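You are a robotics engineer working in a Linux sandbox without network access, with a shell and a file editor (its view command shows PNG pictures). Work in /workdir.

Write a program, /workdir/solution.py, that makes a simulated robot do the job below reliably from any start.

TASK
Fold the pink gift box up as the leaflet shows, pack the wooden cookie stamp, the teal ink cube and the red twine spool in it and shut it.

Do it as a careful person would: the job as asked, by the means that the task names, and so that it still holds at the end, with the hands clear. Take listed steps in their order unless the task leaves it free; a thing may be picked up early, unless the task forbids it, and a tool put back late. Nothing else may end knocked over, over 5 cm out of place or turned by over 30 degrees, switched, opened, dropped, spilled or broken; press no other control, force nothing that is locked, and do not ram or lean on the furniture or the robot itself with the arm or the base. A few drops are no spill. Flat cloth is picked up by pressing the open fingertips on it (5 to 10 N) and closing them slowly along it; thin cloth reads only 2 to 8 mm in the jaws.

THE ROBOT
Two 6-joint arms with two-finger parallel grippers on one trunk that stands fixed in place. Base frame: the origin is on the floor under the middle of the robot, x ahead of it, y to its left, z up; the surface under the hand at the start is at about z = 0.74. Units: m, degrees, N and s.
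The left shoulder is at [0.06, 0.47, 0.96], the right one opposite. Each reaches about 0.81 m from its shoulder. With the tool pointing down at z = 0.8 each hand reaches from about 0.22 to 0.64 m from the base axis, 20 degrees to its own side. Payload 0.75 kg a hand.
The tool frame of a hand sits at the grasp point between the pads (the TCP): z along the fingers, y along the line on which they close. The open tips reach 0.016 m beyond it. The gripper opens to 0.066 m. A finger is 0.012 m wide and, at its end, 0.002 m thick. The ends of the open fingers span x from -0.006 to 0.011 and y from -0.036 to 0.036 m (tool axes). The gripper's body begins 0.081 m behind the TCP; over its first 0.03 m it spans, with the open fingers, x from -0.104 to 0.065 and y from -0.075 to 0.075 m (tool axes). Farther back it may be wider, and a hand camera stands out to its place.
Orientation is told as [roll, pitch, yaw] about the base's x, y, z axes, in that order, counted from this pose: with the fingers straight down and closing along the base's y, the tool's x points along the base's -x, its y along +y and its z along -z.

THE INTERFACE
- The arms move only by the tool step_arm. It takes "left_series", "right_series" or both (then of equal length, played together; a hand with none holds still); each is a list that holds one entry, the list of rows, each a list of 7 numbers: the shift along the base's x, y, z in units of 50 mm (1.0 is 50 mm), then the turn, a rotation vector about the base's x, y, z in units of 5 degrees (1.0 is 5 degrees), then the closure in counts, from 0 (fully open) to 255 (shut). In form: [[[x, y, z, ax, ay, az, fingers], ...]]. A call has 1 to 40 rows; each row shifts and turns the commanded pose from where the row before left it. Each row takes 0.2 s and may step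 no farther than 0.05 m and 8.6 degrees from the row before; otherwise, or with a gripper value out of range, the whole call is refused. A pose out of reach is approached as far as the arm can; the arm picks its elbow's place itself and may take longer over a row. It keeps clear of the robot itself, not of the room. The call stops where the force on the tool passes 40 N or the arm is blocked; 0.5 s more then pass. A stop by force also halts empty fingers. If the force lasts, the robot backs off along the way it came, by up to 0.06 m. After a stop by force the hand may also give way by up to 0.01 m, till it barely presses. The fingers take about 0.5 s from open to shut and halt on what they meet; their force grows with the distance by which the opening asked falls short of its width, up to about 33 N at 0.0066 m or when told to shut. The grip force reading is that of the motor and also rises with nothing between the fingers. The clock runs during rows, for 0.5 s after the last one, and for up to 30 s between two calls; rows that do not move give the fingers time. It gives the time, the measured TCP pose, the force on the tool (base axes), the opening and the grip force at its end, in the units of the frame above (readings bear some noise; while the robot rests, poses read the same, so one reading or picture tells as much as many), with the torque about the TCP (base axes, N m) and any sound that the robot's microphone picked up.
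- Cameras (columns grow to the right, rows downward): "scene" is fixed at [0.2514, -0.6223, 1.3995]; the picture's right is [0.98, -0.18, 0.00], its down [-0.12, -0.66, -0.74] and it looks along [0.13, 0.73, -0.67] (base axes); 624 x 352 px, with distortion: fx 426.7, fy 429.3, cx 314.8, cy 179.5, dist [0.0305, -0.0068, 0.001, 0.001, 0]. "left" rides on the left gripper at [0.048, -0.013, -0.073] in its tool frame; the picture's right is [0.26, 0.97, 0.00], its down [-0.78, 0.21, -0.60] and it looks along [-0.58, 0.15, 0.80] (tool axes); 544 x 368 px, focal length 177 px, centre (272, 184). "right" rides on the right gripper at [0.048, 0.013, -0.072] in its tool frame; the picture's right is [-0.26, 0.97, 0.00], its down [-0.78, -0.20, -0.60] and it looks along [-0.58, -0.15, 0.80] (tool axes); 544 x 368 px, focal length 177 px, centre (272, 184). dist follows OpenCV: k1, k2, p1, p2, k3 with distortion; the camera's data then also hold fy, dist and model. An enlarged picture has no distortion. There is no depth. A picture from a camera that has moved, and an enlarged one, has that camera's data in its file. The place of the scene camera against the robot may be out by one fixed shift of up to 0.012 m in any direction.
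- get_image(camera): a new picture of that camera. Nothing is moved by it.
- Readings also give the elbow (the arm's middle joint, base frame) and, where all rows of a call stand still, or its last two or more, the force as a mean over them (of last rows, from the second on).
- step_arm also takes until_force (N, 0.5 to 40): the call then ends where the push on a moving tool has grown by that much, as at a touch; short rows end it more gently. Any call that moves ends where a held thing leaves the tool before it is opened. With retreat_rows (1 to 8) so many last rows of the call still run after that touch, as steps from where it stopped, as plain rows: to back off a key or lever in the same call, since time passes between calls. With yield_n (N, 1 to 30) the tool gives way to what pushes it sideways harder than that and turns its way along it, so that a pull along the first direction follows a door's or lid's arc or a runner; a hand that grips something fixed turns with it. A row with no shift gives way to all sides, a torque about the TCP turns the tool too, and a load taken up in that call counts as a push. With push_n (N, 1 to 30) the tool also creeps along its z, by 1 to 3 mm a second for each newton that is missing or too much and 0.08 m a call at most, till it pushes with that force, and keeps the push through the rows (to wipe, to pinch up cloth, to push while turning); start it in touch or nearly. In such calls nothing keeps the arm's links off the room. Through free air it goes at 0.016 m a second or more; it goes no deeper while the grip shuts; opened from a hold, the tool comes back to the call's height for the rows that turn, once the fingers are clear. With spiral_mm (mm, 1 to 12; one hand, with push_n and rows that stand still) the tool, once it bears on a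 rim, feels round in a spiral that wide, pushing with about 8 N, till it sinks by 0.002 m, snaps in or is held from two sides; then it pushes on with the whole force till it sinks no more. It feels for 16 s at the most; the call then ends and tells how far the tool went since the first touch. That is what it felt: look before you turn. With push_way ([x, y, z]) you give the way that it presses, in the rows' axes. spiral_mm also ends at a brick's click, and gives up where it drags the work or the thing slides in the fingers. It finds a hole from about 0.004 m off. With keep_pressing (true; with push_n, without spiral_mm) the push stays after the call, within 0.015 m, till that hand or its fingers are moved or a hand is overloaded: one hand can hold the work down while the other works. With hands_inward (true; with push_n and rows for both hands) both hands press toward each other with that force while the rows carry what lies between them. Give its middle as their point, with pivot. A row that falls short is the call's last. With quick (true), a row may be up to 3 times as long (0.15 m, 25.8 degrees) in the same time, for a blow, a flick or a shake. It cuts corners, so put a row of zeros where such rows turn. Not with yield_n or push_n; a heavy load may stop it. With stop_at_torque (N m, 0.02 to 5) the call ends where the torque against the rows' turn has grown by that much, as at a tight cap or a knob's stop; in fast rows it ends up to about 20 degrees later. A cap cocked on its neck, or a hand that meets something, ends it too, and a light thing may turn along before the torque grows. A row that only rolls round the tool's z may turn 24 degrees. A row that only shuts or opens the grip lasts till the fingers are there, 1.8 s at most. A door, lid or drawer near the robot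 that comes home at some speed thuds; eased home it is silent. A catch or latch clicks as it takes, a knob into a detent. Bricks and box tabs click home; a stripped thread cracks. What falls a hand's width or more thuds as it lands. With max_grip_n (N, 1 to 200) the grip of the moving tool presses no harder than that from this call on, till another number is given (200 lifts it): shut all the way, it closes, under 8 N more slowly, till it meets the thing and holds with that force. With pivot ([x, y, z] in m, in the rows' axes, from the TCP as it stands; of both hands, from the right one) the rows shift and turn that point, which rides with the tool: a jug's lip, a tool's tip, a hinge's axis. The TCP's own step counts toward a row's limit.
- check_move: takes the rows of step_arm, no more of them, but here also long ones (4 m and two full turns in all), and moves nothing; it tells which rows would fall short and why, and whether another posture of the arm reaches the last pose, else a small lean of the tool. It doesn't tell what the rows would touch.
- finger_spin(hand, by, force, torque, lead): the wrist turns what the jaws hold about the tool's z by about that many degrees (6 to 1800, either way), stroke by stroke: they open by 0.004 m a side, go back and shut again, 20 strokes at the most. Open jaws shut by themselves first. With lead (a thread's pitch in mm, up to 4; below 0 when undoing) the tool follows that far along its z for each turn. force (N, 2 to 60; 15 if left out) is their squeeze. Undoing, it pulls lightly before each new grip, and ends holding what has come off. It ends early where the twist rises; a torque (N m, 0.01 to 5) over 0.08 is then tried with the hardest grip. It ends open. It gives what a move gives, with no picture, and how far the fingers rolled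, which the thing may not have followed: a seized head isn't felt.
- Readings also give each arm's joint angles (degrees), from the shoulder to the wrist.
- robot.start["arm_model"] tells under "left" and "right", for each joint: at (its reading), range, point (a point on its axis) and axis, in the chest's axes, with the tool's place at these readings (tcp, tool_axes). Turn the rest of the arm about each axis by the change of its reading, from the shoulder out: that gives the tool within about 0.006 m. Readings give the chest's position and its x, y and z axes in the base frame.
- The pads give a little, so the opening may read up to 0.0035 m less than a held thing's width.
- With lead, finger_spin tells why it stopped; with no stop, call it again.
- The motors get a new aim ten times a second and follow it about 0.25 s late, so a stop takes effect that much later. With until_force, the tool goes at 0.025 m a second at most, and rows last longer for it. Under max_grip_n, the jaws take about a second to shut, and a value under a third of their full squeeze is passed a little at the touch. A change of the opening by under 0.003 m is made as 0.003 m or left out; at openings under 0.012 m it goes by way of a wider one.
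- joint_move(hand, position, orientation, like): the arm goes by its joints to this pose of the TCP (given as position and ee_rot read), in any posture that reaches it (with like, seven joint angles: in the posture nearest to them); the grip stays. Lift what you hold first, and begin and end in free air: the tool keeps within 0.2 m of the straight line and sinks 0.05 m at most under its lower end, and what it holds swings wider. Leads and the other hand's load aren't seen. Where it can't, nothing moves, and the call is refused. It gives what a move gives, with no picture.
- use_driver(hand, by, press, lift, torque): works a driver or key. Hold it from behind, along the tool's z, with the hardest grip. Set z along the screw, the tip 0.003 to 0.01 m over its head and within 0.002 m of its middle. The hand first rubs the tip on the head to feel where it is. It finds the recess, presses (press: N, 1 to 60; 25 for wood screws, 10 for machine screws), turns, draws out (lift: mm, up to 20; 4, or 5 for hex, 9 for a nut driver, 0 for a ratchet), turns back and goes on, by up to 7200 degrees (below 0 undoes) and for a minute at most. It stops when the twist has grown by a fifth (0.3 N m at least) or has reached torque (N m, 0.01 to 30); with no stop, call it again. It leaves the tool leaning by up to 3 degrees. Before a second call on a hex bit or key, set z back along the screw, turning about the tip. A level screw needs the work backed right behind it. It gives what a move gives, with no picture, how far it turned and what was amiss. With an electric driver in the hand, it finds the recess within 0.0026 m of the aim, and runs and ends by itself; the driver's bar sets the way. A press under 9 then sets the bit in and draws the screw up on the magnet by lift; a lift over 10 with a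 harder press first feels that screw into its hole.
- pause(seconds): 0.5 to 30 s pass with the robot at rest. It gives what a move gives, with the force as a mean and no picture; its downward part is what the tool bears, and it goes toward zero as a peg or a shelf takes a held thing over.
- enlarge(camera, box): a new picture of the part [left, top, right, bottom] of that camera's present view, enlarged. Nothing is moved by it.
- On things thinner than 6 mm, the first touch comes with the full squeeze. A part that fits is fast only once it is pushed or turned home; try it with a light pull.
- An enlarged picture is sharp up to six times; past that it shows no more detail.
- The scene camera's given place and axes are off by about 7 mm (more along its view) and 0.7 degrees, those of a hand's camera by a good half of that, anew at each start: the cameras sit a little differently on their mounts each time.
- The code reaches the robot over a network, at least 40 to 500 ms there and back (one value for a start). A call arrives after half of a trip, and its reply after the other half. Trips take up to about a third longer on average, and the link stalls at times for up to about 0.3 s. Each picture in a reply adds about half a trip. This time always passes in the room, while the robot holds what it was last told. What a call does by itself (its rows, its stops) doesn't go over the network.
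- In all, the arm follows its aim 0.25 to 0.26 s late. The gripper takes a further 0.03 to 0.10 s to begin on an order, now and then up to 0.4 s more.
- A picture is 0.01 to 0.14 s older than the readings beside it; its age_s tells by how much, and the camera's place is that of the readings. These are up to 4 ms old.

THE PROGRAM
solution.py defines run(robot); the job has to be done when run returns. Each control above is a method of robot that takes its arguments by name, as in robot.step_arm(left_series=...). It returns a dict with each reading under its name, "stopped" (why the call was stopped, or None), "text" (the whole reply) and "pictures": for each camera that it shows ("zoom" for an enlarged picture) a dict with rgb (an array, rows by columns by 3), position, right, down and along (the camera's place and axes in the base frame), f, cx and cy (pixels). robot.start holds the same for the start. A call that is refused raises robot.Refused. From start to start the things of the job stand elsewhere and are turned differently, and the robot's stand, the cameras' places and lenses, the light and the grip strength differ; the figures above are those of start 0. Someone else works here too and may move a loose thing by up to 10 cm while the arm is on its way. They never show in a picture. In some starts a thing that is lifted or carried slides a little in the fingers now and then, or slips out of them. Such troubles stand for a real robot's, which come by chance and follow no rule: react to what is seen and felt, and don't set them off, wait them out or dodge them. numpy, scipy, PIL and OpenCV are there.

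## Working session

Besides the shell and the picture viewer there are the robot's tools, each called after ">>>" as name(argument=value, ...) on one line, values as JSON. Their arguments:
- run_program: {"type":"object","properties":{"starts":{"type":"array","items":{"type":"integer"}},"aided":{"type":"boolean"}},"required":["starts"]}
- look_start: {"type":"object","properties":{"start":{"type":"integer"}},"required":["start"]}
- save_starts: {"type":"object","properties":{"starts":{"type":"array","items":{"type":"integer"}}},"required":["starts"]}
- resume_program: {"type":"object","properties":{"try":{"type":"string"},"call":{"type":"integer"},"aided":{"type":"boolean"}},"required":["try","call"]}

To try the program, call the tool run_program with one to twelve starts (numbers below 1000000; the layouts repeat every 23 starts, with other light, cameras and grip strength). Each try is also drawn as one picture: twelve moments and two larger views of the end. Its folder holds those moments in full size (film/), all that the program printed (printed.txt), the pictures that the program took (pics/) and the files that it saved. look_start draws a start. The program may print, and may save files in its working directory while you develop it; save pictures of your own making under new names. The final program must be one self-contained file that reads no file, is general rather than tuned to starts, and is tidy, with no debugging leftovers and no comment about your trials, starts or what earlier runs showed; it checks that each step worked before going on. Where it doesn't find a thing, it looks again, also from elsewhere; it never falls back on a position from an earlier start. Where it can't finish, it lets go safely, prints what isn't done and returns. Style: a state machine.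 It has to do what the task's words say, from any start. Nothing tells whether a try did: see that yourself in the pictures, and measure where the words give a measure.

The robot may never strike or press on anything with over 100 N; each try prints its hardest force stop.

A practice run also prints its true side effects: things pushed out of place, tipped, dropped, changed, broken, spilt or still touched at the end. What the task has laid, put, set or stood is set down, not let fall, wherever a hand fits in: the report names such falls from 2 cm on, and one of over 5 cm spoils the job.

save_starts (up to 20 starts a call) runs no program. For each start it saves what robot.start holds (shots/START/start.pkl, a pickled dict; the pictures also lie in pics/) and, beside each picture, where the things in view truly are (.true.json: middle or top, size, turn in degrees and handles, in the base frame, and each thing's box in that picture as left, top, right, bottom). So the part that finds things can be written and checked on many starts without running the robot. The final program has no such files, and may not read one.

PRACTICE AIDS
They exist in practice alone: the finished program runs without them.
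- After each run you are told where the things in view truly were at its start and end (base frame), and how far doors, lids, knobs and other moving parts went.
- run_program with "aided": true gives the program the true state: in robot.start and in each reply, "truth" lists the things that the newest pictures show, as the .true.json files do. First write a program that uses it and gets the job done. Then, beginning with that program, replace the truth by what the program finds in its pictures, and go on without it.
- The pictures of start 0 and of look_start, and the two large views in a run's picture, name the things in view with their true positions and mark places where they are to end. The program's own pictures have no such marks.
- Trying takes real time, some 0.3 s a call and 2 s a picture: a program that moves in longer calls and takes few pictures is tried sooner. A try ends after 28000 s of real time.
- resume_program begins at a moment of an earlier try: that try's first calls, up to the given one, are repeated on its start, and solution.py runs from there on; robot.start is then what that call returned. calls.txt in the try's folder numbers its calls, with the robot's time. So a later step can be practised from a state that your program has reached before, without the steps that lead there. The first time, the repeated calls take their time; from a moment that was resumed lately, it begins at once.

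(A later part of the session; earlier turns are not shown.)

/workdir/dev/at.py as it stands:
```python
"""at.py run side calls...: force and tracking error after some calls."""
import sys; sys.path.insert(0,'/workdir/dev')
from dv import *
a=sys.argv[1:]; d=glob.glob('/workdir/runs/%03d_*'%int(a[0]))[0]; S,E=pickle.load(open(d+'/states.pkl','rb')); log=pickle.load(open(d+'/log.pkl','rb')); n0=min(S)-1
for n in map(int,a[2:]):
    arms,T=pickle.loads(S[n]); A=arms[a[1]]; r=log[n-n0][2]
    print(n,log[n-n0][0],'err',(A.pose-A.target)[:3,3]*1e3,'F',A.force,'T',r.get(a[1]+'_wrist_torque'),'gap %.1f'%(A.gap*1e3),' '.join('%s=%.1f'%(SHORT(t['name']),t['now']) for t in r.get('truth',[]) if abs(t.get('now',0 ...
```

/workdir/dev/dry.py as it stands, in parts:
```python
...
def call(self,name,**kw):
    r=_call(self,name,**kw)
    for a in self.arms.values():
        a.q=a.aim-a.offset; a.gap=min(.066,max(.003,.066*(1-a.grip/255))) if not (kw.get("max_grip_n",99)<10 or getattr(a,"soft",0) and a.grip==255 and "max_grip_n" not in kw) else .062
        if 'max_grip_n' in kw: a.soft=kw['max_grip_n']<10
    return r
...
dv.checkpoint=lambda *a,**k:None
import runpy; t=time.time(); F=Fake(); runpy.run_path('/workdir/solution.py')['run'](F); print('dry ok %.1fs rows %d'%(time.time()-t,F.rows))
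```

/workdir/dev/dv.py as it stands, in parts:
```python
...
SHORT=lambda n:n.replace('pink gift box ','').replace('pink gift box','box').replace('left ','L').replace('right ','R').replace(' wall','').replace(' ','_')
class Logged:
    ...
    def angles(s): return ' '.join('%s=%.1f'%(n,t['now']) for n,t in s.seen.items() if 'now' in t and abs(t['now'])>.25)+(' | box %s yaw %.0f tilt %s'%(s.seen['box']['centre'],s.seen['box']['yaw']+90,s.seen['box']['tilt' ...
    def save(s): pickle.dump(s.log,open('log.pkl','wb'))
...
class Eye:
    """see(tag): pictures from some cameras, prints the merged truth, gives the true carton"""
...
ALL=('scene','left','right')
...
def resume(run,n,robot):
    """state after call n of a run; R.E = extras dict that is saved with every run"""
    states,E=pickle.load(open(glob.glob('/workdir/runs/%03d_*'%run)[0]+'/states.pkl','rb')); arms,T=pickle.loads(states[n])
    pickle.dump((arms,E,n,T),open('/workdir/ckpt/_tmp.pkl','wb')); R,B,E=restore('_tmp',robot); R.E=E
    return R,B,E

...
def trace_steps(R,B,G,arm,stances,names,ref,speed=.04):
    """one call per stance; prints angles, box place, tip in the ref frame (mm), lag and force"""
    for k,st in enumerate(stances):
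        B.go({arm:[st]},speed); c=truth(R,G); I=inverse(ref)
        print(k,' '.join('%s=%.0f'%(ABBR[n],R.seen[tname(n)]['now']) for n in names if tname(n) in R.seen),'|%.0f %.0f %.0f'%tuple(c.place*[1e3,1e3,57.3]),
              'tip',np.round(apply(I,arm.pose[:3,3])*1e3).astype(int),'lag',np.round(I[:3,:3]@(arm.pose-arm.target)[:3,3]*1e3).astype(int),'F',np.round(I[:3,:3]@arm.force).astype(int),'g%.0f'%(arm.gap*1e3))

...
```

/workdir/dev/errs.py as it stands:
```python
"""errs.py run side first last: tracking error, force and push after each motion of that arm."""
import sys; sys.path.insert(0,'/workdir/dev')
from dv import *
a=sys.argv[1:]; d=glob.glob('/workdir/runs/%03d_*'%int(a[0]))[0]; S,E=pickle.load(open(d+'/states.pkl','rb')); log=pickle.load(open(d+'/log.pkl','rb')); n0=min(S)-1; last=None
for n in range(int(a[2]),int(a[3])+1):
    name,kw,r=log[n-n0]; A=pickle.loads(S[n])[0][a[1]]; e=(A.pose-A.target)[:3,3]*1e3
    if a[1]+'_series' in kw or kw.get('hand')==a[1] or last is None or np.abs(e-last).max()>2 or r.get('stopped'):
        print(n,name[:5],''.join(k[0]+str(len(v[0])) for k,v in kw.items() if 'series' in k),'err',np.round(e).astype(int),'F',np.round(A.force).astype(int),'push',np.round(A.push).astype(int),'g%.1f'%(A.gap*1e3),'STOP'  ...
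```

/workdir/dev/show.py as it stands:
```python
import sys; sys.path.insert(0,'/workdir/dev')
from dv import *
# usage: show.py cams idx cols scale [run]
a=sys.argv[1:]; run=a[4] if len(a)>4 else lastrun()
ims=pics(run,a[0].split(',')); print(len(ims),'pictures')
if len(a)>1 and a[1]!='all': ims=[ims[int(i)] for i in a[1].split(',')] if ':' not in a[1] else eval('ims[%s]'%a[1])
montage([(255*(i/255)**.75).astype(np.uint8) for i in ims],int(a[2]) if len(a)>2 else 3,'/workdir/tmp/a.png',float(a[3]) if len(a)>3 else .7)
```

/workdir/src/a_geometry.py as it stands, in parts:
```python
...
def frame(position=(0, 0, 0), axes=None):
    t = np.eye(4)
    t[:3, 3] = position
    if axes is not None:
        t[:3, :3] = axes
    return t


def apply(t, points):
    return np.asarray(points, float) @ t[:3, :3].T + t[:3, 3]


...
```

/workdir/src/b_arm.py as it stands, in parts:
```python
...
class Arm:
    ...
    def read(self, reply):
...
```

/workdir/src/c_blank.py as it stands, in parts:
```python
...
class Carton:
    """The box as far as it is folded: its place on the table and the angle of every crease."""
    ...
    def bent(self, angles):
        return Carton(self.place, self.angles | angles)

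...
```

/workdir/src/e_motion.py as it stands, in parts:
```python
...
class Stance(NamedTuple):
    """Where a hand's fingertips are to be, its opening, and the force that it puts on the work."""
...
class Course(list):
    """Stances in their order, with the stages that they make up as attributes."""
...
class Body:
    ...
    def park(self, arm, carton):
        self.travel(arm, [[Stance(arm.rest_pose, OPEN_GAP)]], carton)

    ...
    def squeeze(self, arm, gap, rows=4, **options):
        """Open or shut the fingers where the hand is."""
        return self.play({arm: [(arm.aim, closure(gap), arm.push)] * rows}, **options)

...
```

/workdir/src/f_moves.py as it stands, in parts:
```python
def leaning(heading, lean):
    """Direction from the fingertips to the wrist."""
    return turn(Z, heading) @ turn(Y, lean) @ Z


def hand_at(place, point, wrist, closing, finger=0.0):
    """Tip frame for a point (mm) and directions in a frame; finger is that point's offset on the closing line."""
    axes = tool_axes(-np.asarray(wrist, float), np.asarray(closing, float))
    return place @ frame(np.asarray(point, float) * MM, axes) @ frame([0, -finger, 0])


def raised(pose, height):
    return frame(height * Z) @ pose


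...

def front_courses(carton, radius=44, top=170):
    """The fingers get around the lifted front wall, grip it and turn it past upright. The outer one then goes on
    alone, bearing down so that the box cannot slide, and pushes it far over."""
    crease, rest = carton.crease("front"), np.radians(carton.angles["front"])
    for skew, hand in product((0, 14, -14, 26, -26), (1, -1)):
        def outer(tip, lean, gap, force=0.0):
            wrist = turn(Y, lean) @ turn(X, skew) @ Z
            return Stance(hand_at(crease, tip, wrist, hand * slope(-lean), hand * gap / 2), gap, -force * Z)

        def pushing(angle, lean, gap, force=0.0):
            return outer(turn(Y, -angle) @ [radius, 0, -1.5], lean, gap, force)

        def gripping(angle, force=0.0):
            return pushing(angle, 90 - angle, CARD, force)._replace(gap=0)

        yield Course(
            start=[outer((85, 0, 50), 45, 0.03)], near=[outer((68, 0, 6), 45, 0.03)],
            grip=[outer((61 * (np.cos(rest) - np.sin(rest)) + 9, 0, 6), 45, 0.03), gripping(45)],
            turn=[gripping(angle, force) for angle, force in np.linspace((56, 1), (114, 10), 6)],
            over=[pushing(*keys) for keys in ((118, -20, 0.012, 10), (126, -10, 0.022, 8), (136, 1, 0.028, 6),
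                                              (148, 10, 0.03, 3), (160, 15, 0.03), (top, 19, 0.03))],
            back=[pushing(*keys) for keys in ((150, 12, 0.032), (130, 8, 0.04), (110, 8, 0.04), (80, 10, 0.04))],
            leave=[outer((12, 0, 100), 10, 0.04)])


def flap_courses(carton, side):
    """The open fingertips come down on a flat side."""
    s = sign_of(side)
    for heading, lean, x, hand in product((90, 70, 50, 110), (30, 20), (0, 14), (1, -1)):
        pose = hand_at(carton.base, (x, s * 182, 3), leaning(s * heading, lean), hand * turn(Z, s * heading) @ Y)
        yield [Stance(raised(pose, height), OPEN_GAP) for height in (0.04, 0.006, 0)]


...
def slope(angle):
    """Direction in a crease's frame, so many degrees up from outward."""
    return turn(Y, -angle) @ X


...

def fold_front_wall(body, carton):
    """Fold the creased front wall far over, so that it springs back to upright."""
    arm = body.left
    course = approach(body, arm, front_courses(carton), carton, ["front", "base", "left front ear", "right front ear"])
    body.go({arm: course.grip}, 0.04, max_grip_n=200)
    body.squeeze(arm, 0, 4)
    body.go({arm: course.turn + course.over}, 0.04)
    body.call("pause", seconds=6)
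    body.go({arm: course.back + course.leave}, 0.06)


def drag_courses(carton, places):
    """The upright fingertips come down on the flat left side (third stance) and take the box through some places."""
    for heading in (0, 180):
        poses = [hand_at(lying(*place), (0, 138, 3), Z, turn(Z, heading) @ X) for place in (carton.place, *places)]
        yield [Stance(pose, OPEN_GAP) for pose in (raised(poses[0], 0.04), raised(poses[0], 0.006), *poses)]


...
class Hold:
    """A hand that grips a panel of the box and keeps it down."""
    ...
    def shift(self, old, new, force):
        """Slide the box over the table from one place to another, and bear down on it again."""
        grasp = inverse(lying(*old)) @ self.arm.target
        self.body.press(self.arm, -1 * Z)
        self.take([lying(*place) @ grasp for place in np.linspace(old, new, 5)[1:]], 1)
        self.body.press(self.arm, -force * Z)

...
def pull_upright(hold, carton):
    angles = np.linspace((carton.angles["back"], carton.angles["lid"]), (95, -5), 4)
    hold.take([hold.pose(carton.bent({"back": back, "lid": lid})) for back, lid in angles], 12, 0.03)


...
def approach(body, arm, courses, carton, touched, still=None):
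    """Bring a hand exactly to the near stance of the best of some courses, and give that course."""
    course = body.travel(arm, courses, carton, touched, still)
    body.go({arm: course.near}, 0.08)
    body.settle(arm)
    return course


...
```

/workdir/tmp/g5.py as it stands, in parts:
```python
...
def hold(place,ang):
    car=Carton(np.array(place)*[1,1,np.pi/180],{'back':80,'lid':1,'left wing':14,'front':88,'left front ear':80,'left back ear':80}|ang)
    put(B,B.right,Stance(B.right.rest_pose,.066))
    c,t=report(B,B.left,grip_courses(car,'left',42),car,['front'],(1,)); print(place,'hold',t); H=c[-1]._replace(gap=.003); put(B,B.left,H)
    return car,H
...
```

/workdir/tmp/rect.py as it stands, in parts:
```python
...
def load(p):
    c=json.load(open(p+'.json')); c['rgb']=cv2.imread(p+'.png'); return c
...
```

```bash
cd /workdir; cat runs/036_start16/printed.txt | cut -c1-200; ls runs/036_start16; python3 dev/at.py 36 left 168 169 170 171 172 173 174 2>&1 | cut -c1-250; python3 dev/at.py 63 left 177 178 179 180 | cut -c1-250
```

```text
[148] start F=80 B=76 Rfe=-11 |376 215 -17.3 
[  0.   0. -18.] [ 2.1  4.6 21.6]
[153] (140, array([-6.7,  4.1,  5.4]), array([-2.64, -0.24, -0.13])) F=135 |376 215 -17.5 
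[156] (148, array([-6.6,  6.2,  9. ]), array([-2.83, -0.19,  1.86])) F=140 Lfe=-7 |377 214 -18.0 
[159] (156, array([-9.4,  5.8, 13.5]), array([-1.82, -0.92,  4.77])) F=144 Lfe=-16 Rfe=-18 |380 212 -18.8 
[162] (164, array([-13.1,   9.2,  24. ]), array([-2.75, -0.58,  8.42])) F=148 Lfe=-23 Rfe=-24 |380 212 -18.9 
[165] (172, array([-12.4,   8.3,  28.3]), array([-1.72, -1.04, 12.56])) F=150 Lfe=-32 Rfe=-32 |384 210 -20.4 
[169] dwell F=159 Lfe=-67 Rfe=-67 |384 210 -20.3 
[174] released F=91 B=75 Lfe=-33 Lw=14 Rfe=-33 |384 210 -20.3 
calls.txt
film
film.png
log.pkl
pics
printed.txt
solution.py
states.pkl
168 get_image err [ 3.66 -3.54  7.26] F [-4.9  3.1 11.6] T None gap 29.0 front=159.4 back=75.1 Rfront_ear=-67.0 Lfront_ear=-67.0
169 get_image err [ 3.66 -3.54  7.26] F [-4.9  3.1 11.6] T None gap 29.0 front=159.4 back=75.1 Rfront_ear=-67.3
170 step_arm err [ 0.28  2.48 -0.14] F [ 5.3 -4.  -4.1] T [0.04, 0.1, 0.0] gap 29.0 front=92.9 Rfront_ear=-33.2 back=75.1
171 step_arm err [0.06 0.15 0.45] F [-0.4 -0.1 -4.9] T [-0.04, -0.05, 0.06] gap 29.0 front=90.9 Rfront_ear=-33.2 back=75.1 Llid_wing=13.6
172 get_image err [0.06 0.15 0.45] F [-0.4 -0.1 -4.9] T None gap 29.0 front=90.9 Rfront_ear=-33.2 Lfront_ear=-33.2 back=75.1 Llid_wing=13.6
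173 get_image err [0.06 0.15 0.45] F [-0.4 -0.1 -4.9] T None gap 29.0 front=90.9 Rfront_ear=-33.2 Lfront_ear=-33.2 back=75.1 Llid_wing=13.6
174 get_image err [0.06 0.15 0.45] F [-0.4 -0.1 -4.9] T None gap 29.0 front=90.9 Rfront_ear=-33.2 Lfront_ear=-33.2 back=75.1 Llid_wing=13.6
177 step_arm err [-2.98 10.06 -4.55] F [ 4.1  1.7 -1.1] T [0.28, 0.17, -0.08] gap 27.0 front=136.2 lid=7.9 back=65.4
178 step_arm err [-3.31 12.52  0.48] F [0.1 8.1 9.7] T [0.43, 0.41, -0.17] gap 31.8 front=140.1 lid=7.8 back=65.7 Lfront_ear=-5.3 Rfront_ear=-5.3
179 step_arm err [-0.65 12.31  7.36] F [-4.7 13.  28.1] T [0.57, 0.72, -0.23] gap 31.8 front=143.7 lid=5.5 back=68.4 Lfront_ear=-11.6 Rfront_ear=-11.6
180 step_arm err [ 1.31 11.09 14.17] F [-2.6  2.3  4.3] T [0.07, 0.02, 0.02] gap 30.0 front=145.1 lid=2.0 back=72.0 Lfront_ear=-21.1 Rfront_ear=-21.1
```

```bash
cd /workdir
python3 - <<'E'
p='/workdir/src/f_moves.py'; s=open(p).read()
a=s.index('def front_courses'); b=s.index('def flap_courses')
s=s[:a]+'''def front_stance(carton, tip, lean, skew, hand, gap, push=np.zeros(3)):
    """A hand over the front wall, with its outer fingertip at a point (mm) and a force in the crease's frame."""
    crease = carton.crease("front")
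    pose = hand_at(crease, tip, turn(Y, lean) @ turn(X, skew) @ Z, hand * slope(-lean), hand * max(gap, CARD) / 2)
    return Stance(pose, gap, crease[:3, :3] @ push)


FRONT_HANDS = list(product((0, 14, -14, 26, -26), (1, -1)))
FRONT_PANELS = ["front", "base", "left front ear", "right front ear"]


def erect_courses(carton):
    """The fingers get around the creased front wall, grip it and turn it past upright."""
    rest = np.radians(carton.angles["front"])
    for hand in FRONT_HANDS:
        def under(x, z):
            return front_stance(carton, (x, 0, z), 45, *hand, 0.03)

        def gripping(angle, gap=0.0, radius=41):
            return front_stance(carton, turn(Y, -angle) @ [radius, 0, -1.5 - gap / 2 / MM], 90 - angle, *hand, gap)

        yield Course(start=[under(85, 50)], near=[under(68, 6)],
                     grip=[under(61 * (np.cos(rest) - np.sin(rest)) + 9, 6), gripping(45)],
                     turn=[gripping(angle) for angle in np.linspace(56, 115, 6)],
                     back=[gripping(angle) for angle in np.linspace(102, 66, 4)],
                     leave=[gripping(66, 0.03, radius) for radius in (41, 90)])


def over_courses(carton, radius=55):
    """One fingertip gets behind the raised front wall and pushes it far over; its ears give way at last."""
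    rest = min(carton.angles["front"], 82)
    for hand in FRONT_HANDS:
        def pushing(angle, force=0.0, off=0.0):
            lean = np.interp(angle, (90, 160), (8, 19))
            tip = turn(Y, -angle) @ [radius, 0, -1.5]
            if angle < 90 - lean:
                tip = turn(Y, -angle) @ [62.7, 0, -1.5] - (62.7 - radius) * leaning(0, lean)
            return front_stance(carton, tip + off * X, lean, *hand, 0.03 + off * MM, force * slope(angle + 90))

        first = pushing(rest, off=12)
        yield Course(start=[first._replace(pose=raised(first.pose, 0.04))], near=[first],
                     push=[pushing(angle, (angle - rest) / 12) for angle in np.linspace(rest, 140, 7)],
                     force=[pushing(angle, force) for angle, force in ((150, 8), (155, 10), (159, 11), (162, 12))],
                     back=[*(pushing(angle) for angle in (145, 125, 105, 88)), pushing(85, off=10)],
                     leave=[first._replace(pose=raised(pushing(85, off=12).pose, 0.04))])


'''+s[b:]
a=s.index('def fold_front_wall'); b=s.index('def drag_courses')
s=s[:a]+'''def erect_front_wall(body, carton):
    arm = body.left
    course = approach(body, arm, erect_courses(carton), carton, FRONT_PANELS)
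    body.go({arm: course.grip}, 0.04, max_grip_n=200)
    body.squeeze(arm, 0, 4)
    body.go({arm: course.turn}, 0.04)
    body.call("pause", seconds=3)
    body.go({arm: course.back}, 0.04)
    body.go({arm: course.leave}, 0.08)


def overbend_front_wall(body, carton):
    """Fold the front wall so far over that it springs back to upright."""
    arm = body.left
    course = approach(body, arm, over_courses(carton), carton, FRONT_PANELS)
    body.go({arm: course.push}, 0.04)
    for stance in course.force:
        body.go({arm: [stance]}, 0.02)
        body.call("pause", seconds=2)
        if np.linalg.norm(arm.force) > 28:
            break
    body.call("pause", seconds=5)
    body.go({arm: course.back + course.leave}, 0.06)


'''+s[b:]
open(p,'w').write(s)
E
cat > solution.py <<'E'
import sys; sys.path.insert(0,'/workdir/dev')
from dv import *
def run(robot):
    R,B,E=resume(63,157,robot); see=Eye(R,B,E['G']); D=np.array([1,1,np.pi/180])
    try:
        L,Rt=B.left,B.right; F=(.368,.245,-32)*D; G=(.352,.245,-62)*D
        see.expect=Carton(G,{'back':71,'lid':3,'front':22}); car=see('back',ALL,True); hold=Hold(B,Rt,car.bent({'back':73,'lid':0}),'lid')
        N=['front','back','left front ear']; ref=car.crease('front')
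        erect_front_wall(B,car); see.expect=car.bent({'front':64}); car=see('erect',ALL)
        course=approach(B,L,over_courses(car),car,FRONT_PANELS)
        trace_steps(R,B,E['G'],L,course.push,N,ref)
        for st in course.force:
            trace_steps(R,B,E['G'],L,[st],N,ref,.02); B.call('pause',seconds=2); print('   ',R.seen.get('front',{}).get('now'),np.linalg.norm(L.force))
            if np.linalg.norm(L.force)>28: break
        B.call('pause',seconds=5); see('top',ALL)
        B.go({L:course.back+course.leave},.06); see.expect=car.bent({'front':88,'left front ear':-30,'right front ear':-30}); car=see('front',ALL,True)
        if car.angles['front']<80: return
        B.park(L,car); pull_upright(hold,car); see.expect=car.bent({'back':90}); car=see('upright',ALL)
        hold.shift(car.place,F,12); see.expect=Carton(F,car.angles); car=see('shifted',ALL)
    finally: R.save()
E
python3 dev/dry.py 2>&1 | grep -v '^[0-9]* ' | tail -20
```

```text
dry ok 0.3s rows 137
```

>>> resume_program(try="063_start16", call=157, aided=true)

```text
start 16: the program ran to its end; ended at 331 s after 45 calls; force stops 0; side effects: gift box lid is still touched; picture: runs/064_start16/film.png
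truly, at the start (base frame, m): pink gift box middle [0.382, 0.183, 0.741], turned -91.0 degrees; wooden cookie stamp middle [0.462, -0.18, 0.753], turned 105.0 degrees; pink gift box inside top [0.386, 0.183, 0.743], turned -91.0 degrees; teal ink cube middle [0.389, -0.199, 0.753], turned 105.0 degrees; red twine spool middle [0.317, -0.219, 0.753], turned 105.0 degrees; pink gift box front wall middle [0.292, 0.184, 0.741], turned to 0.0 degrees (shut 90.0, open 0.0); narrow kit tray middle [0.389, -0.199, 0.745], turned 105.0 degrees; pink gift box right front ear middle [0.292, 0.068, 0.741], turned to -0.0 degrees (shut 90.0, open 0.0); pink gift box right outer wall middle [0.381, 0.058, 0.741], turned to -0.0 degrees (shut 90.0, open 0.0); pink gift box right wall top middle [0.38, 0.023, 0.741], turned to 0.0 degrees (shut 90.0, open 0.0); pink gift box back wall middle [0.473, 0.182, 0.741], turned to -0.0 degrees (shut 90.0, open 0.0); pink gift box left front ear middle [0.294, 0.3, 0.741], turned to -0.0 degrees (shut 90.0, open 0.0); pink gift box right inner wall middle [0.38, -0.011, 0.741], turned to 0.0 degrees (shut 90.0, open 0.0); pink gift box right back ear middle [0.47, 0.066, 0.741], turned to 0.0 degrees (shut 90.0, open 0.0); pink gift box left outer wall middle [0.383, 0.308, 0.741], turned to -0.0 degrees (shut 90.0, open 0.0); pink gift box left wall top middle [0.384, 0.343, 0.741], turned to 0.0 degrees (shut 90.0, open 0.0)
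truly, at the end (base frame, m): pink gift box middle [0.352, 0.236, 0.742], turned -152.0 degrees; wooden cookie stamp middle [0.462, -0.18, 0.753], turned 105.0 degrees; pink gift box inside top [0.354, 0.233, 0.743], turned -152.0 degrees; teal ink cube middle [0.389, -0.199, 0.753], turned 105.0 degrees; red twine spool middle [0.317, -0.219, 0.753], turned 105.0 degrees; pink gift box right lid wing middle [0.308, 0.097, 0.855], turned to 0.0 degrees (shut 90.0, open 0.0); pink gift box lid middle [0.4, 0.147, 0.854], turned to 6.8 degrees (shut 90.0, open 0.0); pink gift box front wall middle [0.318, 0.3, 0.77], turned to 63.4 degrees (shut 90.0, open 0.0); pink gift box right back ear middle [0.284, 0.118, 0.769], turned to -1.3 degrees (shut 90.0, open 0.0); pink gift box tuck flap middle [0.412, 0.125, 0.936], turned to 0.1 degrees (shut 90.0, open 0.0); pink gift box back wall middle [0.386, 0.173, 0.77], turned to 66.3 degrees (shut 90.0, open 0.0); pink gift box left front ear middle [0.42, 0.355, 0.769], turned to 0.2 degrees (shut 90.0, open 0.0); pink gift box right front ear middle [0.216, 0.244, 0.769], turned to 1.0 degrees (shut 90.0, open 0.0); pink gift box right outer wall middle [0.242, 0.177, 0.742], turned to 0.5 degrees (shut 90.0, open 0.0); pink gift box left outer wall middle [0.462, 0.295, 0.742], turned to 0.5 degrees (shut 90.0, open 0.0); pink gift box left lid wing middle [0.494, 0.196, 0.854], turned to -2.8 degrees (shut 90.0, open 0.0)
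truly, parts that move: pink gift box front wall turns from 90 (shut) to 0 (open) degrees: 0 at the start, 0 to 113.6 on the way, 63.4 at the end; pink gift box right front ear turns from 90 (shut) to 0 (open) degrees: -0 at the start, -0 to 1 on the way, 1 at the end; pink gift box right outer wall turns from 90 (shut) to 0 (open) degrees: -0 at the start, -0 to 0.5 on the way, 0.5 at the end; pink gift box right wall top turns from 90 (shut) to 0 (open) degrees: 0 at the start, -0.1 to 0 on the way, -0.1 at the end; pink gift box back wall turns from 90 (shut) to 0 (open) degrees: -0 at the start, -0 to 73 on the way, 66.3 at the end; pink gift box left front ear turns from 90 (shut) to 0 (open) degrees: -0 at the start, -0 to 0.2 on the way, 0.2 at the end; pink gift box right inner wall turns from 90 (shut) to 0 (open) degrees: 0 at the start, 0 to 0.1 on the way, 0.1 at the end; pink gift box right back ear turns from 90 (shut) to 0 (open) degrees: 0 at the start, -1.4 to 0 on the way, -1.3 at the end
[160] back F=22 B=71 lid=3 |356 231 -61.5 
[174] erect F=63 B=67 lid=6 Lw=-3 |353 234 -61.8 
0 F=63 B=67 Lfe=0 |353 234 -62 tip [18  1 50] lag [0 0 0] F [5 4 1] g30
1 F=68 B=67 Lfe=0 |353 234 -62 tip [ 5  1 55] lag [0 0 0] F [6 4 2] g30
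2 F=63 B=67 Lfe=0 |353 234 -62 tip [-10   0  56] lag [-2  0 -1] F [6 3 1] g30
3 F=63 B=67 Lfe=0 |353 234 -62 tip [-23   0  57] lag [-3  0  0] F [6 3 2] g30
4 F=63 B=67 Lfe=0 |353 234 -62 tip [-35   1  54] lag [-3  0  0] F [5 4 3] g30
5 F=63 B=67 Lfe=0 |353 234 -62 tip [-45   1  47] lag [-2  0 -2] F [5 3 3] g30
6 F=63 B=67 Lfe=0 |353 234 -62 tip [-53   1  39] lag [-2  0 -1] F [6 2 3] g30
0 F=63 B=67 Lfe=0 |353 234 -62 tip [-58   3  31] lag [-1  2 -3] F [ 0 -1  3] g30
    63.4 2.3727621035409343
0 F=63 B=67 Lfe=0 |353 234 -62 tip [-59   3  26] lag [ 0  2 -3] F [-1 -1  3] g30
    63.4 4.093897898091744
0 F=63 B=67 Lfe=0 |353 234 -62 tip [-60   4  22] lag [ 1  3 -4] F [-1  0  4] g30
    63.4 3.2015621187164243
0 F=63 B=67 Lfe=0 |353 234 -62 tip [-60   3  19] lag [ 2  3 -4] F [1 0 3] g30
    63.4 2.379075450674064
[198] top  |352 235 -61.8 
[202] front F=63 B=66 lid=7 Lw=-3 |352 235 -61.8
```

```bash
cd /workdir; python3 dev/errs.py 64 left 175 186; python3 - <<'E'
import sys; sys.path.insert(0,'/workdir/dev')
from dv import *
d=glob.glob('/workdir/runs/064_*')[0]; S,E=pickle.load(open(d+'/states.pkl','rb')); log=pickle.load(open(d+'/log.pkl','rb')); n0=min(S)-1
G=E['G']; print(G[:3,3]*1e3,np.degrees(np.arctan2(G[1,0],G[0,0])))
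for n in range(176,186):
    arms,T=pickle.loads(S[n]); L=arms['left']; r=log[n-n0][2]; T={SHORT(t['name']):t for t in r.get('truth',[])}
    f=T.get('front'); 
    if f: 
        print(n,log[n-n0][0],'front',f['now'],np.round(apply(G,f['centre'])*1e3,1),f.get('size'),'outer tips',[np.round(apply(L.pose,[0,s*L.gap/2,0])*1e3,1) for s in(1,-1)],np.round(np.degrees(L.q),0))
print(np.degrees(L.offset),L.mount)
E
```

```text
175 step_ l5 err [3 0 1] F [ 0  1 -5] push [0 0 0] g42.3 
176 step_ l3 err [2 1 0] F [1 0 4] push [0 0 0] g42.3 
177 step_ l2 err [-1  1 -1] F [ 2 -1  1] push [0 0 0] g42.3 
178 step_ l2 err [1 0 2] F [-1  1 -6] push [0 0 0] g42.3 
179 step_ l2 err [ 1 -1  0] F [-4  1  4] push [0 0 0] g42.3 
180 step_ l1 err [0 0 0] F [-6  2  1] push [0 0 0] g30.2 
181 step_ l2 err [0 0 0] F [-6  3  2] push [ 0 -1  0] g30.2 
182 step_ l2 err [ 1 -1 -1] F [-6  4  1] push [ 1 -2  0] g30.2 
183 step_ l2 err [ 1 -2  0] F [-5  4  2] push [ 1 -3 -1] g30.2 
184 step_ l2 err [ 2 -3  0] F [-6  2  3] push [ 2 -3 -2] g30.2 
185 step_ l2 err [ 1 -2 -2] F [-5  3  3] push [ 2 -4 -3] g30.2 
186 step_ l2 err [ 1 -1 -1] F [-5  4  3] push [ 2 -4 -5] g30.2 
[-0.89 -0.3   0.  ] -0.17065861660132986
176 step_arm front 63.4 [319.  297.8 769. ] None outer tips [array([308.1, 322.2, 788.9]), array([328. , 285.4, 794.8])] [ 22.  14. 128.  20.  43.  31.]
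177 step_arm front 63.4 [319.  297.8 769. ] None outer tips [array([305.5, 322.1, 788.2]), array([325.4, 285.3, 794.1])] [ 22.  14. 129.  20.  43.  31.]
178 step_arm front 63.4 [318.  297.8 769. ] None outer tips [array([307. , 321.2, 791.4]), array([326.7, 284.2, 797.3])] [ 23.  14. 128.  20.  43.  31.]
179 step_arm front 63.4 [318.  297.8 769. ] None outer tips [array([307.5, 320.1, 789.5]), array([327. , 283. , 795.7])] [ 23.  14. 128.  20.  43.  31.]
180 step_arm front 63.4 [318.  298.8 769. ] None outer tips [array([311.4, 310.7, 789.2]), array([325.5, 284.3, 793.4])] [ 23.  15. 128.  20.  43.  32.]
181 step_arm front 67.7 [319.  296.8 770. ] None outer tips [array([317.6, 299.2, 794.4]), array([331.7, 272.8, 798.5])] [ 25.  15. 125.  20.  45.  34.]
182 step_arm front 63.4 [318.  298.8 769. ] None outer tips [array([324.9, 286.6, 795.5]), array([339.1, 260.3, 799.9])] [ 26.  16. 123.  19.  45.  36.]
183 step_arm front 63.4 [318.  298.8 770. ] None outer tips [array([331.2, 274.8, 795.6]), array([345.3, 248.6, 801. ])] [ 27.  17. 122.  22.  44.  34.]
184 step_arm front 63.4 [318.  298.8 770. ] None outer tips [array([336.8, 264.2, 791.8]), array([350.8, 238.2, 798.2])] [ 27.  18. 121.  24.  42.  32.]
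185 step_arm front 63.4 [318.  298.8 770. ] None outer tips [array([341.3, 255.1, 784.5]), array([355.2, 229.4, 791.8])] [ 28.  20. 121.  27.  40.  30.]
[-0.91 -0.12 -0.02  3.38  0.18 -0.25] [-0.    0.01 -0.    0.   -0.01 -0.  ]
```

```bash
cd /workdir; python3 - <<'E'
p='/workdir/src/f_moves.py'; s=open(p).read()
s=s.replace("pose = hand_at(crease, tip, turn(Y, lean) @ turn(X, skew) @ Z,","pose = hand_at(crease, np.add(tip, (0, -26, 0)), turn(Y, lean) @ turn(X, skew) @ Z,")
open(p,'w').write(s)
s=open('/workdir/solution.py').read()
s=s.replace("resume(63,157,robot)","resume(64,174,robot)").replace("        erect_front_wall(B,car); see.expect=car.bent({'front':64}); car=see('erect',ALL)\n","").replace("'front':22","'front':63")
s=s.replace("        trace_steps(R,B,E['G'],L,course.push,N,ref)\n","        see('near',('left',)); trace_steps(R,B,E['G'],L,course.push[:2],N,ref); see('touch',('left',)); trace_steps(R,B,E['G'],L,course.push[2:],N,ref)\n")
open('/workdir/solution.py','w').write(s)
E
python3 dev/dry.py 2>&1 | grep -v '^[0-9]* ' | tail -20
```

```text
dry ok 0.2s rows 74
```

>>> resume_program(try="064_start16", call=174, aided=true)

```text
start 16: the program ran to its end; ended at 343 s after 44 calls; force stops 0; side effects: gift box lid is still touched; picture: runs/065_start16/film.png
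truly, at the start (base frame, m): pink gift box middle [0.382, 0.183, 0.741], turned -91.0 degrees; wooden cookie stamp middle [0.462, -0.18, 0.753], turned 105.0 degrees; pink gift box inside top [0.386, 0.183, 0.743], turned -91.0 degrees; teal ink cube middle [0.389, -0.199, 0.753], turned 105.0 degrees; red twine spool middle [0.317, -0.219, 0.753], turned 105.0 degrees; pink gift box front wall middle [0.292, 0.184, 0.741], turned to 0.0 degrees (shut 90.0, open 0.0); narrow kit tray middle [0.389, -0.199, 0.745], turned 105.0 degrees; pink gift box right front ear middle [0.292, 0.068, 0.741], turned to -0.0 degrees (shut 90.0, open 0.0); pink gift box right outer wall middle [0.381, 0.058, 0.741], turned to -0.0 degrees (shut 90.0, open 0.0); pink gift box right wall top middle [0.38, 0.023, 0.741], turned to 0.0 degrees (shut 90.0, open 0.0); pink gift box back wall middle [0.473, 0.182, 0.741], turned to -0.0 degrees (shut 90.0, open 0.0); pink gift box left front ear middle [0.294, 0.3, 0.741], turned to -0.0 degrees (shut 90.0, open 0.0); pink gift box right inner wall middle [0.38, -0.011, 0.741], turned to 0.0 degrees (shut 90.0, open 0.0); pink gift box right back ear middle [0.47, 0.066, 0.741], turned to 0.0 degrees (shut 90.0, open 0.0); pink gift box left outer wall middle [0.383, 0.308, 0.741], turned to -0.0 degrees (shut 90.0, open 0.0); pink gift box left wall top middle [0.384, 0.343, 0.741], turned to 0.0 degrees (shut 90.0, open 0.0)
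truly, at the end (base frame, m): pink gift box middle [0.367, 0.246, 0.742], turned -122.0 degrees; wooden cookie stamp middle [0.462, -0.18, 0.753], turned 105.0 degrees; pink gift box inside top [0.371, 0.244, 0.743], turned -122.0 degrees; teal ink cube middle [0.389, -0.199, 0.753], turned 105.0 degrees; red twine spool middle [0.317, -0.219, 0.753], turned 105.0 degrees; pink gift box right lid wing middle [0.363, 0.124, 0.863], turned to 0.0 degrees (shut 90.0, open 0.0); pink gift box lid middle [0.419, 0.214, 0.862], turned to 2.7 degrees (shut 90.0, open 0.0); pink gift box right back ear middle [0.357, 0.115, 0.772], turned to -1.3 degrees (shut 90.0, open 0.0); pink gift box back wall middle [0.419, 0.214, 0.773], turned to 87.7 degrees (shut 90.0, open 0.0); pink gift box tuck flap middle [0.419, 0.214, 0.947], turned to 0.1 degrees (shut 90.0, open 0.0); pink gift box right outer wall middle [0.301, 0.14, 0.742], turned to 0.6 degrees (shut 90.0, open 0.0); pink gift box right wall top middle [0.283, 0.111, 0.742], turned to -0.1 degrees (shut 90.0, open 0.0); pink gift box front wall middle [0.32, 0.276, 0.773], turned to 95.8 degrees (shut 90.0, open 0.0); pink gift box right front ear middle [0.247, 0.191, 0.773], turned to -39.9 degrees (shut 90.0, open 0.0); pink gift box left lid wing middle [0.476, 0.302, 0.863], turned to -2.8 degrees (shut 90.0, open 0.0); pink gift box right inner wall middle [0.265, 0.081, 0.743], turned to 0.1 degrees (shut 90.0, open 0.0)
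truly, parts that move: pink gift box front wall turns from 90 (shut) to 0 (open) degrees: 0 at the start, 0 to 160.4 on the way, 95.8 at the end; pink gift box right front ear turns from 90 (shut) to 0 (open) degrees: -0 at the start, -71.2 to 1 on the way, -39.9 at the end; pink gift box right outer wall turns from 90 (shut) to 0 (open) degrees: -0 at the start, -0 to 0.7 on the way, 0.6 at the end; pink gift box right wall top turns from 90 (shut) to 0 (open) degrees: 0 at the start, -0.1 to 0 on the way, -0.1 at the end; pink gift box back wall turns from 90 (shut) to 0 (open) degrees: -0 at the start, -0 to 88.3 on the way, 87.7 at the end; pink gift box left front ear turns from 90 (shut) to 0 (open) degrees: -0 at the start, -71.2 to 0.2 on the way, -39.9 at the end; pink gift box right inner wall turns from 90 (shut) to 0 (open) degrees: 0 at the start, 0 to 0.1 on the way, 0.1 at the end; pink gift box right back ear turns from 90 (shut) to 0 (open) degrees: 0 at the start, -1.4 to 0 on the way, -1.3 at the end
[177] back F=63 B=67 lid=6 Lw=-3 |353 234 -61.8 
[183] near  |353 234 -61.8 
0 F=63 B=67 Lfe=0 |353 234 -62 tip [ 14 -27  51] lag [ 1 -1  1] F [5 3 2] g30
1 F=74 B=67 Lfe=0 |353 234 -62 tip [  2 -28  55] lag [ 1 -2  0] F [6 2 2] g30
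[186] touch F=74 |353 234 -61.7 
0 F=88 B=67 Lfe=0 |353 234 -62 tip [-13 -28  57] lag [ 0 -2  0] F [7 4 2] g30
1 F=101 B=67 Lfe=0 |353 234 -62 tip [-25 -28  57] lag [ 0 -2  1] F [8 3 3] g30
2 F=115 B=67 Lfe=0 |353 234 -62 tip [-38 -28  54] lag [-1 -2  0] F [8 2 3] g30
3 F=128 B=67 Lfe=0 |353 234 -62 tip [-47 -28  48] lag [-1 -2 -1] F [8 2 3] g30
4 F=138 B=67 Lfe=-2 |353 234 -62 tip [-55 -28  41] lag [ 0 -2  1] F [9 3 8] g31
0 F=144 B=67 Lfe=-11 |354 234 -62 tip [-60 -29  38] lag [ 2 -3  4] F [10  2 23] g31
    147.5 13.749909090608563
0 F=150 B=67 Lfe=-29 |354 234 -62 tip [-62 -29  33] lag [ 1 -3  4] F [ 9  1 20] g30
    151.8 13.88632420765121
0 F=154 B=67 Lfe=-46 |354 234 -62 tip [-64 -29  30] lag [ 1 -3  4] F [ 6  0 21] g30
    157.7 9.583840566286566
0 F=159 B=67 Lfe=-66 |354 233 -62 tip [-66 -29  25] lag [ 0 -3  2] F [ 2  0 12] g30
    160.1 10.821275340735028
[203] top F=160 Lfe=-71 Rfe=-71 |354 234 -62.2 
[207] front F=96 B=67 lid=7 Lfe=-40 Lw=-3 Rfe=-40 |353 234 -62.0 
[212] upright B=88 lid=2 |353 235 -61.8 
[218] shifted  |367 245 -32.2
```

```bash
cd /workdir
python3 dev/show.py scene,left,right 0,1,2,3,4,8,9,10,14,15,16 3 0.9 runs/065_start16
```

```text
17 pictures
```

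View /workdir/tmp/a.png

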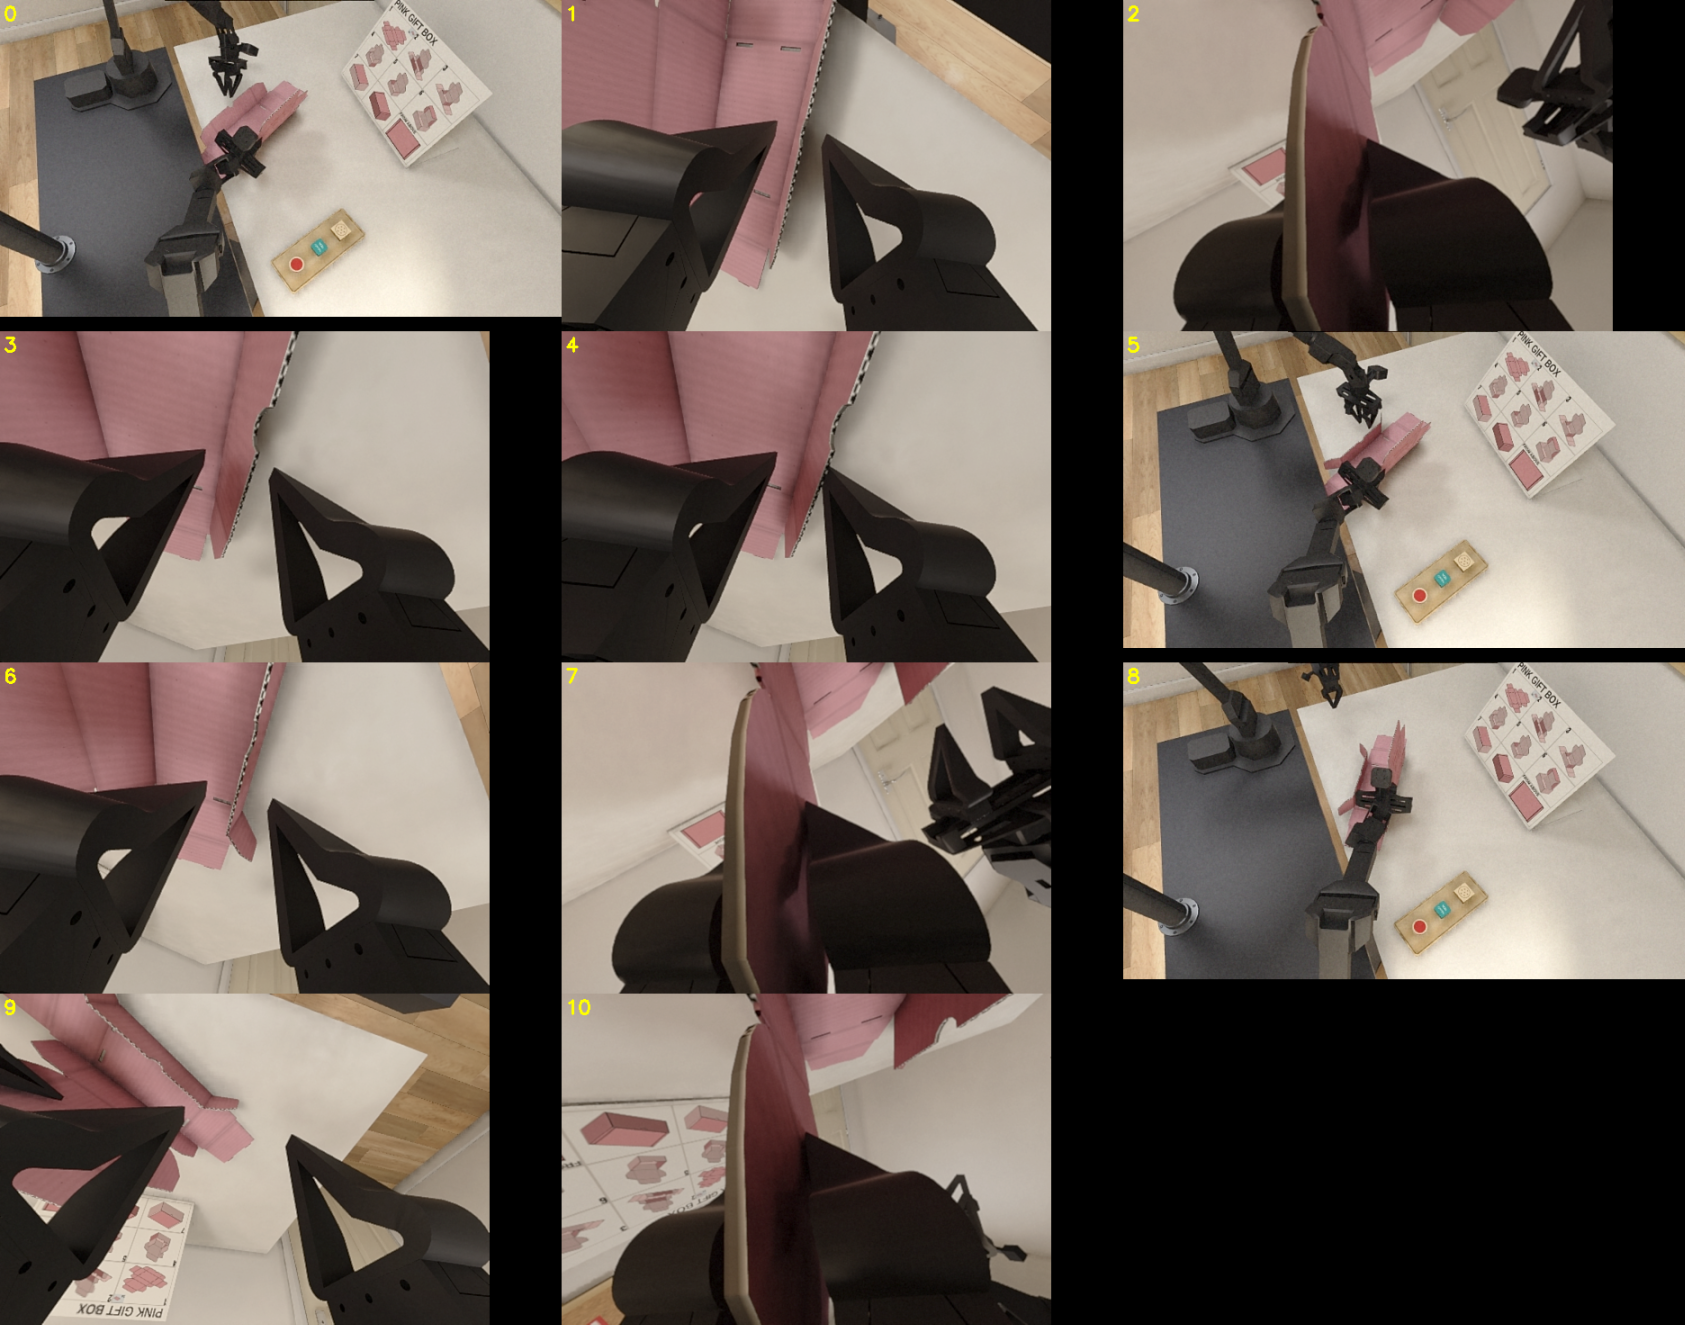

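```bash
cd /workdir; python3 - <<'E'
import sys; sys.path.insert(0,'/workdir/dev')
from dv import *
for s in (0,3,7,11,16,19):
    st=pickle.load(open(f'shots/{s}/start.pkl','rb'))
    for c,p in st['pictures'].items():
        a=p['rgb'].reshape(-1,3).astype(float); L=a.mean(1); lg=np.log((a+4)/(a[:,1:2]+4))
        tab=(L>110)&(np.abs(lg[:,0])<.16)&(lg[:,2]>-.3); w=np.median(lg[tab],0)
        pink=(lg[:,0]-w[0]>.25)&(lg[:,2]-w[2]>0)&(L>50)&(lg[:,0]<.9)
        print(s,c,'table',np.median(a[tab],0),w[[0,2]],'pink',np.median(a[pink],0) if pink.any() else None,(np.percentile(lg[pink]-w,[10,50,90],axis=0)[:,[0,2]].T.round(2).tolist() if pink.any() else None),'dark',np.percentile(L,[5,15,25]))
print({k:v for k,v in st['pictures']['scene'].items() if k!='rgb'})
log=pickle.load(open(glob.glob('runs/016*')[0]+'/log.pkl','rb'))
for l in log:
    z=l[2].get('pictures',{}).get('zoom')
    if z: print(l[1],{k:v for k,v in z.items() if k!='rgb'},z['rgb'].shape); break
E
```

```text
0 scene table [190. 184. 168.] [ 0.04 -0.08] pink [190. 135. 135.] [[0.26, 0.28, 0.35], [0.05, 0.08, 0.1]] dark [29.67 42.67 53.  ]
0 right table [226. 217. 195.] [ 0.04 -0.1 ] pink [234. 171. 168.] [[0.26, 0.27, 0.29], [0.07, 0.08, 0.09]] dark [19.33 33.33 54.33]
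0 left table [230. 214. 194.] [ 0.07 -0.09] pink [222. 155. 153.] [[0.26, 0.28, 0.32], [0.06, 0.08, 0.09]] dark [20.67 34.33 52.33]
3 scene table [178. 170. 156.] [ 0.05 -0.09] pink [177. 123. 123.] [[0.29, 0.3, 0.35], [0.05, 0.09, 0.1]] dark [15.67 51.33 88.67]
3 right table [182. 173. 154.] [ 0.05 -0.11] pink [164. 115. 112.] [[0.29, 0.3, 0.33], [0.07, 0.09, 0.11]] dark [12.   17.33 26.  ]
3 left table [193. 173. 149.] [ 0.11 -0.14] pink [188. 124. 119.] [[0.28, 0.3, 0.32], [0.08, 0.1, 0.11]] dark [13.67 18.33 26.  ]
7 scene table [183. 177. 157.] [ 0.03 -0.12] pink [195. 141. 137.] [[0.27, 0.29, 0.33], [0.05, 0.09, 0.11]] dark [ 19.33  61.   103.67]
7 right table [200. 189. 164.] [ 0.06 -0.13] pink [204. 145. 140.] [[0.27, 0.28, 0.3], [0.09, 0.1, 0.11]] dark [13.67 19.33 29.  ]
7 left table [204. 195. 173.] [ 0.05 -0.11] pink [207. 147. 145.] [[0.27, 0.28, 0.31], [0.07, 0.1, 0.1]] dark [15.33 19.   37.  ]
11 scene table [199. 187. 175.] [ 0.05 -0.05] pink [199. 142. 149.] [[0.26, 0.28, 0.37], [0.06, 0.1, 0.11]] dark [35.   61.33 77.33]
11 right table [196. 189. 179.] [ 0.03 -0.05] pink [203. 148. 156.] [[0.27, 0.28, 0.3], [0.09, 0.1, 0.11]] dark [15.33 21.33 30.33]
11 left table [208. 185. 169.] [ 0.12 -0.09] pink [214. 143. 145.] [[0.27, 0.28, 0.31], [0.08, 0.1, 0.11]] dark [13.67 17.67 29.  ]
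16 scene table [184. 173. 158.] [ 0.06 -0.09] pink [178. 123. 126.] [[0.28, 0.3, 0.38], [0.05, 0.1, 0.12]] dark [26. 47. 65.]
16 right table [159. 146. 131.] [ 0.09 -0.1 ] pink [155. 104. 105.] [[0.29, 0.3, 0.33], [0.09, 0.11, 0.12]] dark [ 8.33 14.33 26.  ]
16 left table [169. 156. 141.] [ 0.08 -0.11] pink [162. 110. 109.] [[0.29, 0.3, 0.34], [0.06, 0.1, 0.11]] dark [10.67 13.67 19.33]
19 scene table [221. 201. 171.] [ 0.09 -0.15] pink [219. 148. 140.] [[0.25, 0.27, 0.36], [0.04, 0.09, 0.1]] dark [ 49.67  83.33 120.33]
19 right table [231. 221. 197.] [ 0.04 -0.11] pink [197. 143. 139.] [[0.25, 0.27, 0.3], [0.07, 0.09, 0.1]] dark [18.33 24.67 29.  ]
19 left table [216. 196. 169.] [ 0.09 -0.14] pink [217. 150. 141.] [[0.25, 0.27, 0.3], [0.05, 0.09, 0.1]] dark [14.33 18.   24.33]
{'position': array([-0.04, -0.84,  2.15]), 'right': array([ 0.91, -0.41,  0.  ]), 'down': array([-0.31, -0.71, -0.63]), 'along': array([ 0.26,  0.58, -0.78]), 'f': 472.6, 'cx': 314.8, 'cy': 179.5, 'fy': 475.5, 'dist': array([ 0.03, -0.01,  0.  ,  0.  ,  0.  ]), 'model': 'radial', 'age_s': 0.081}
```

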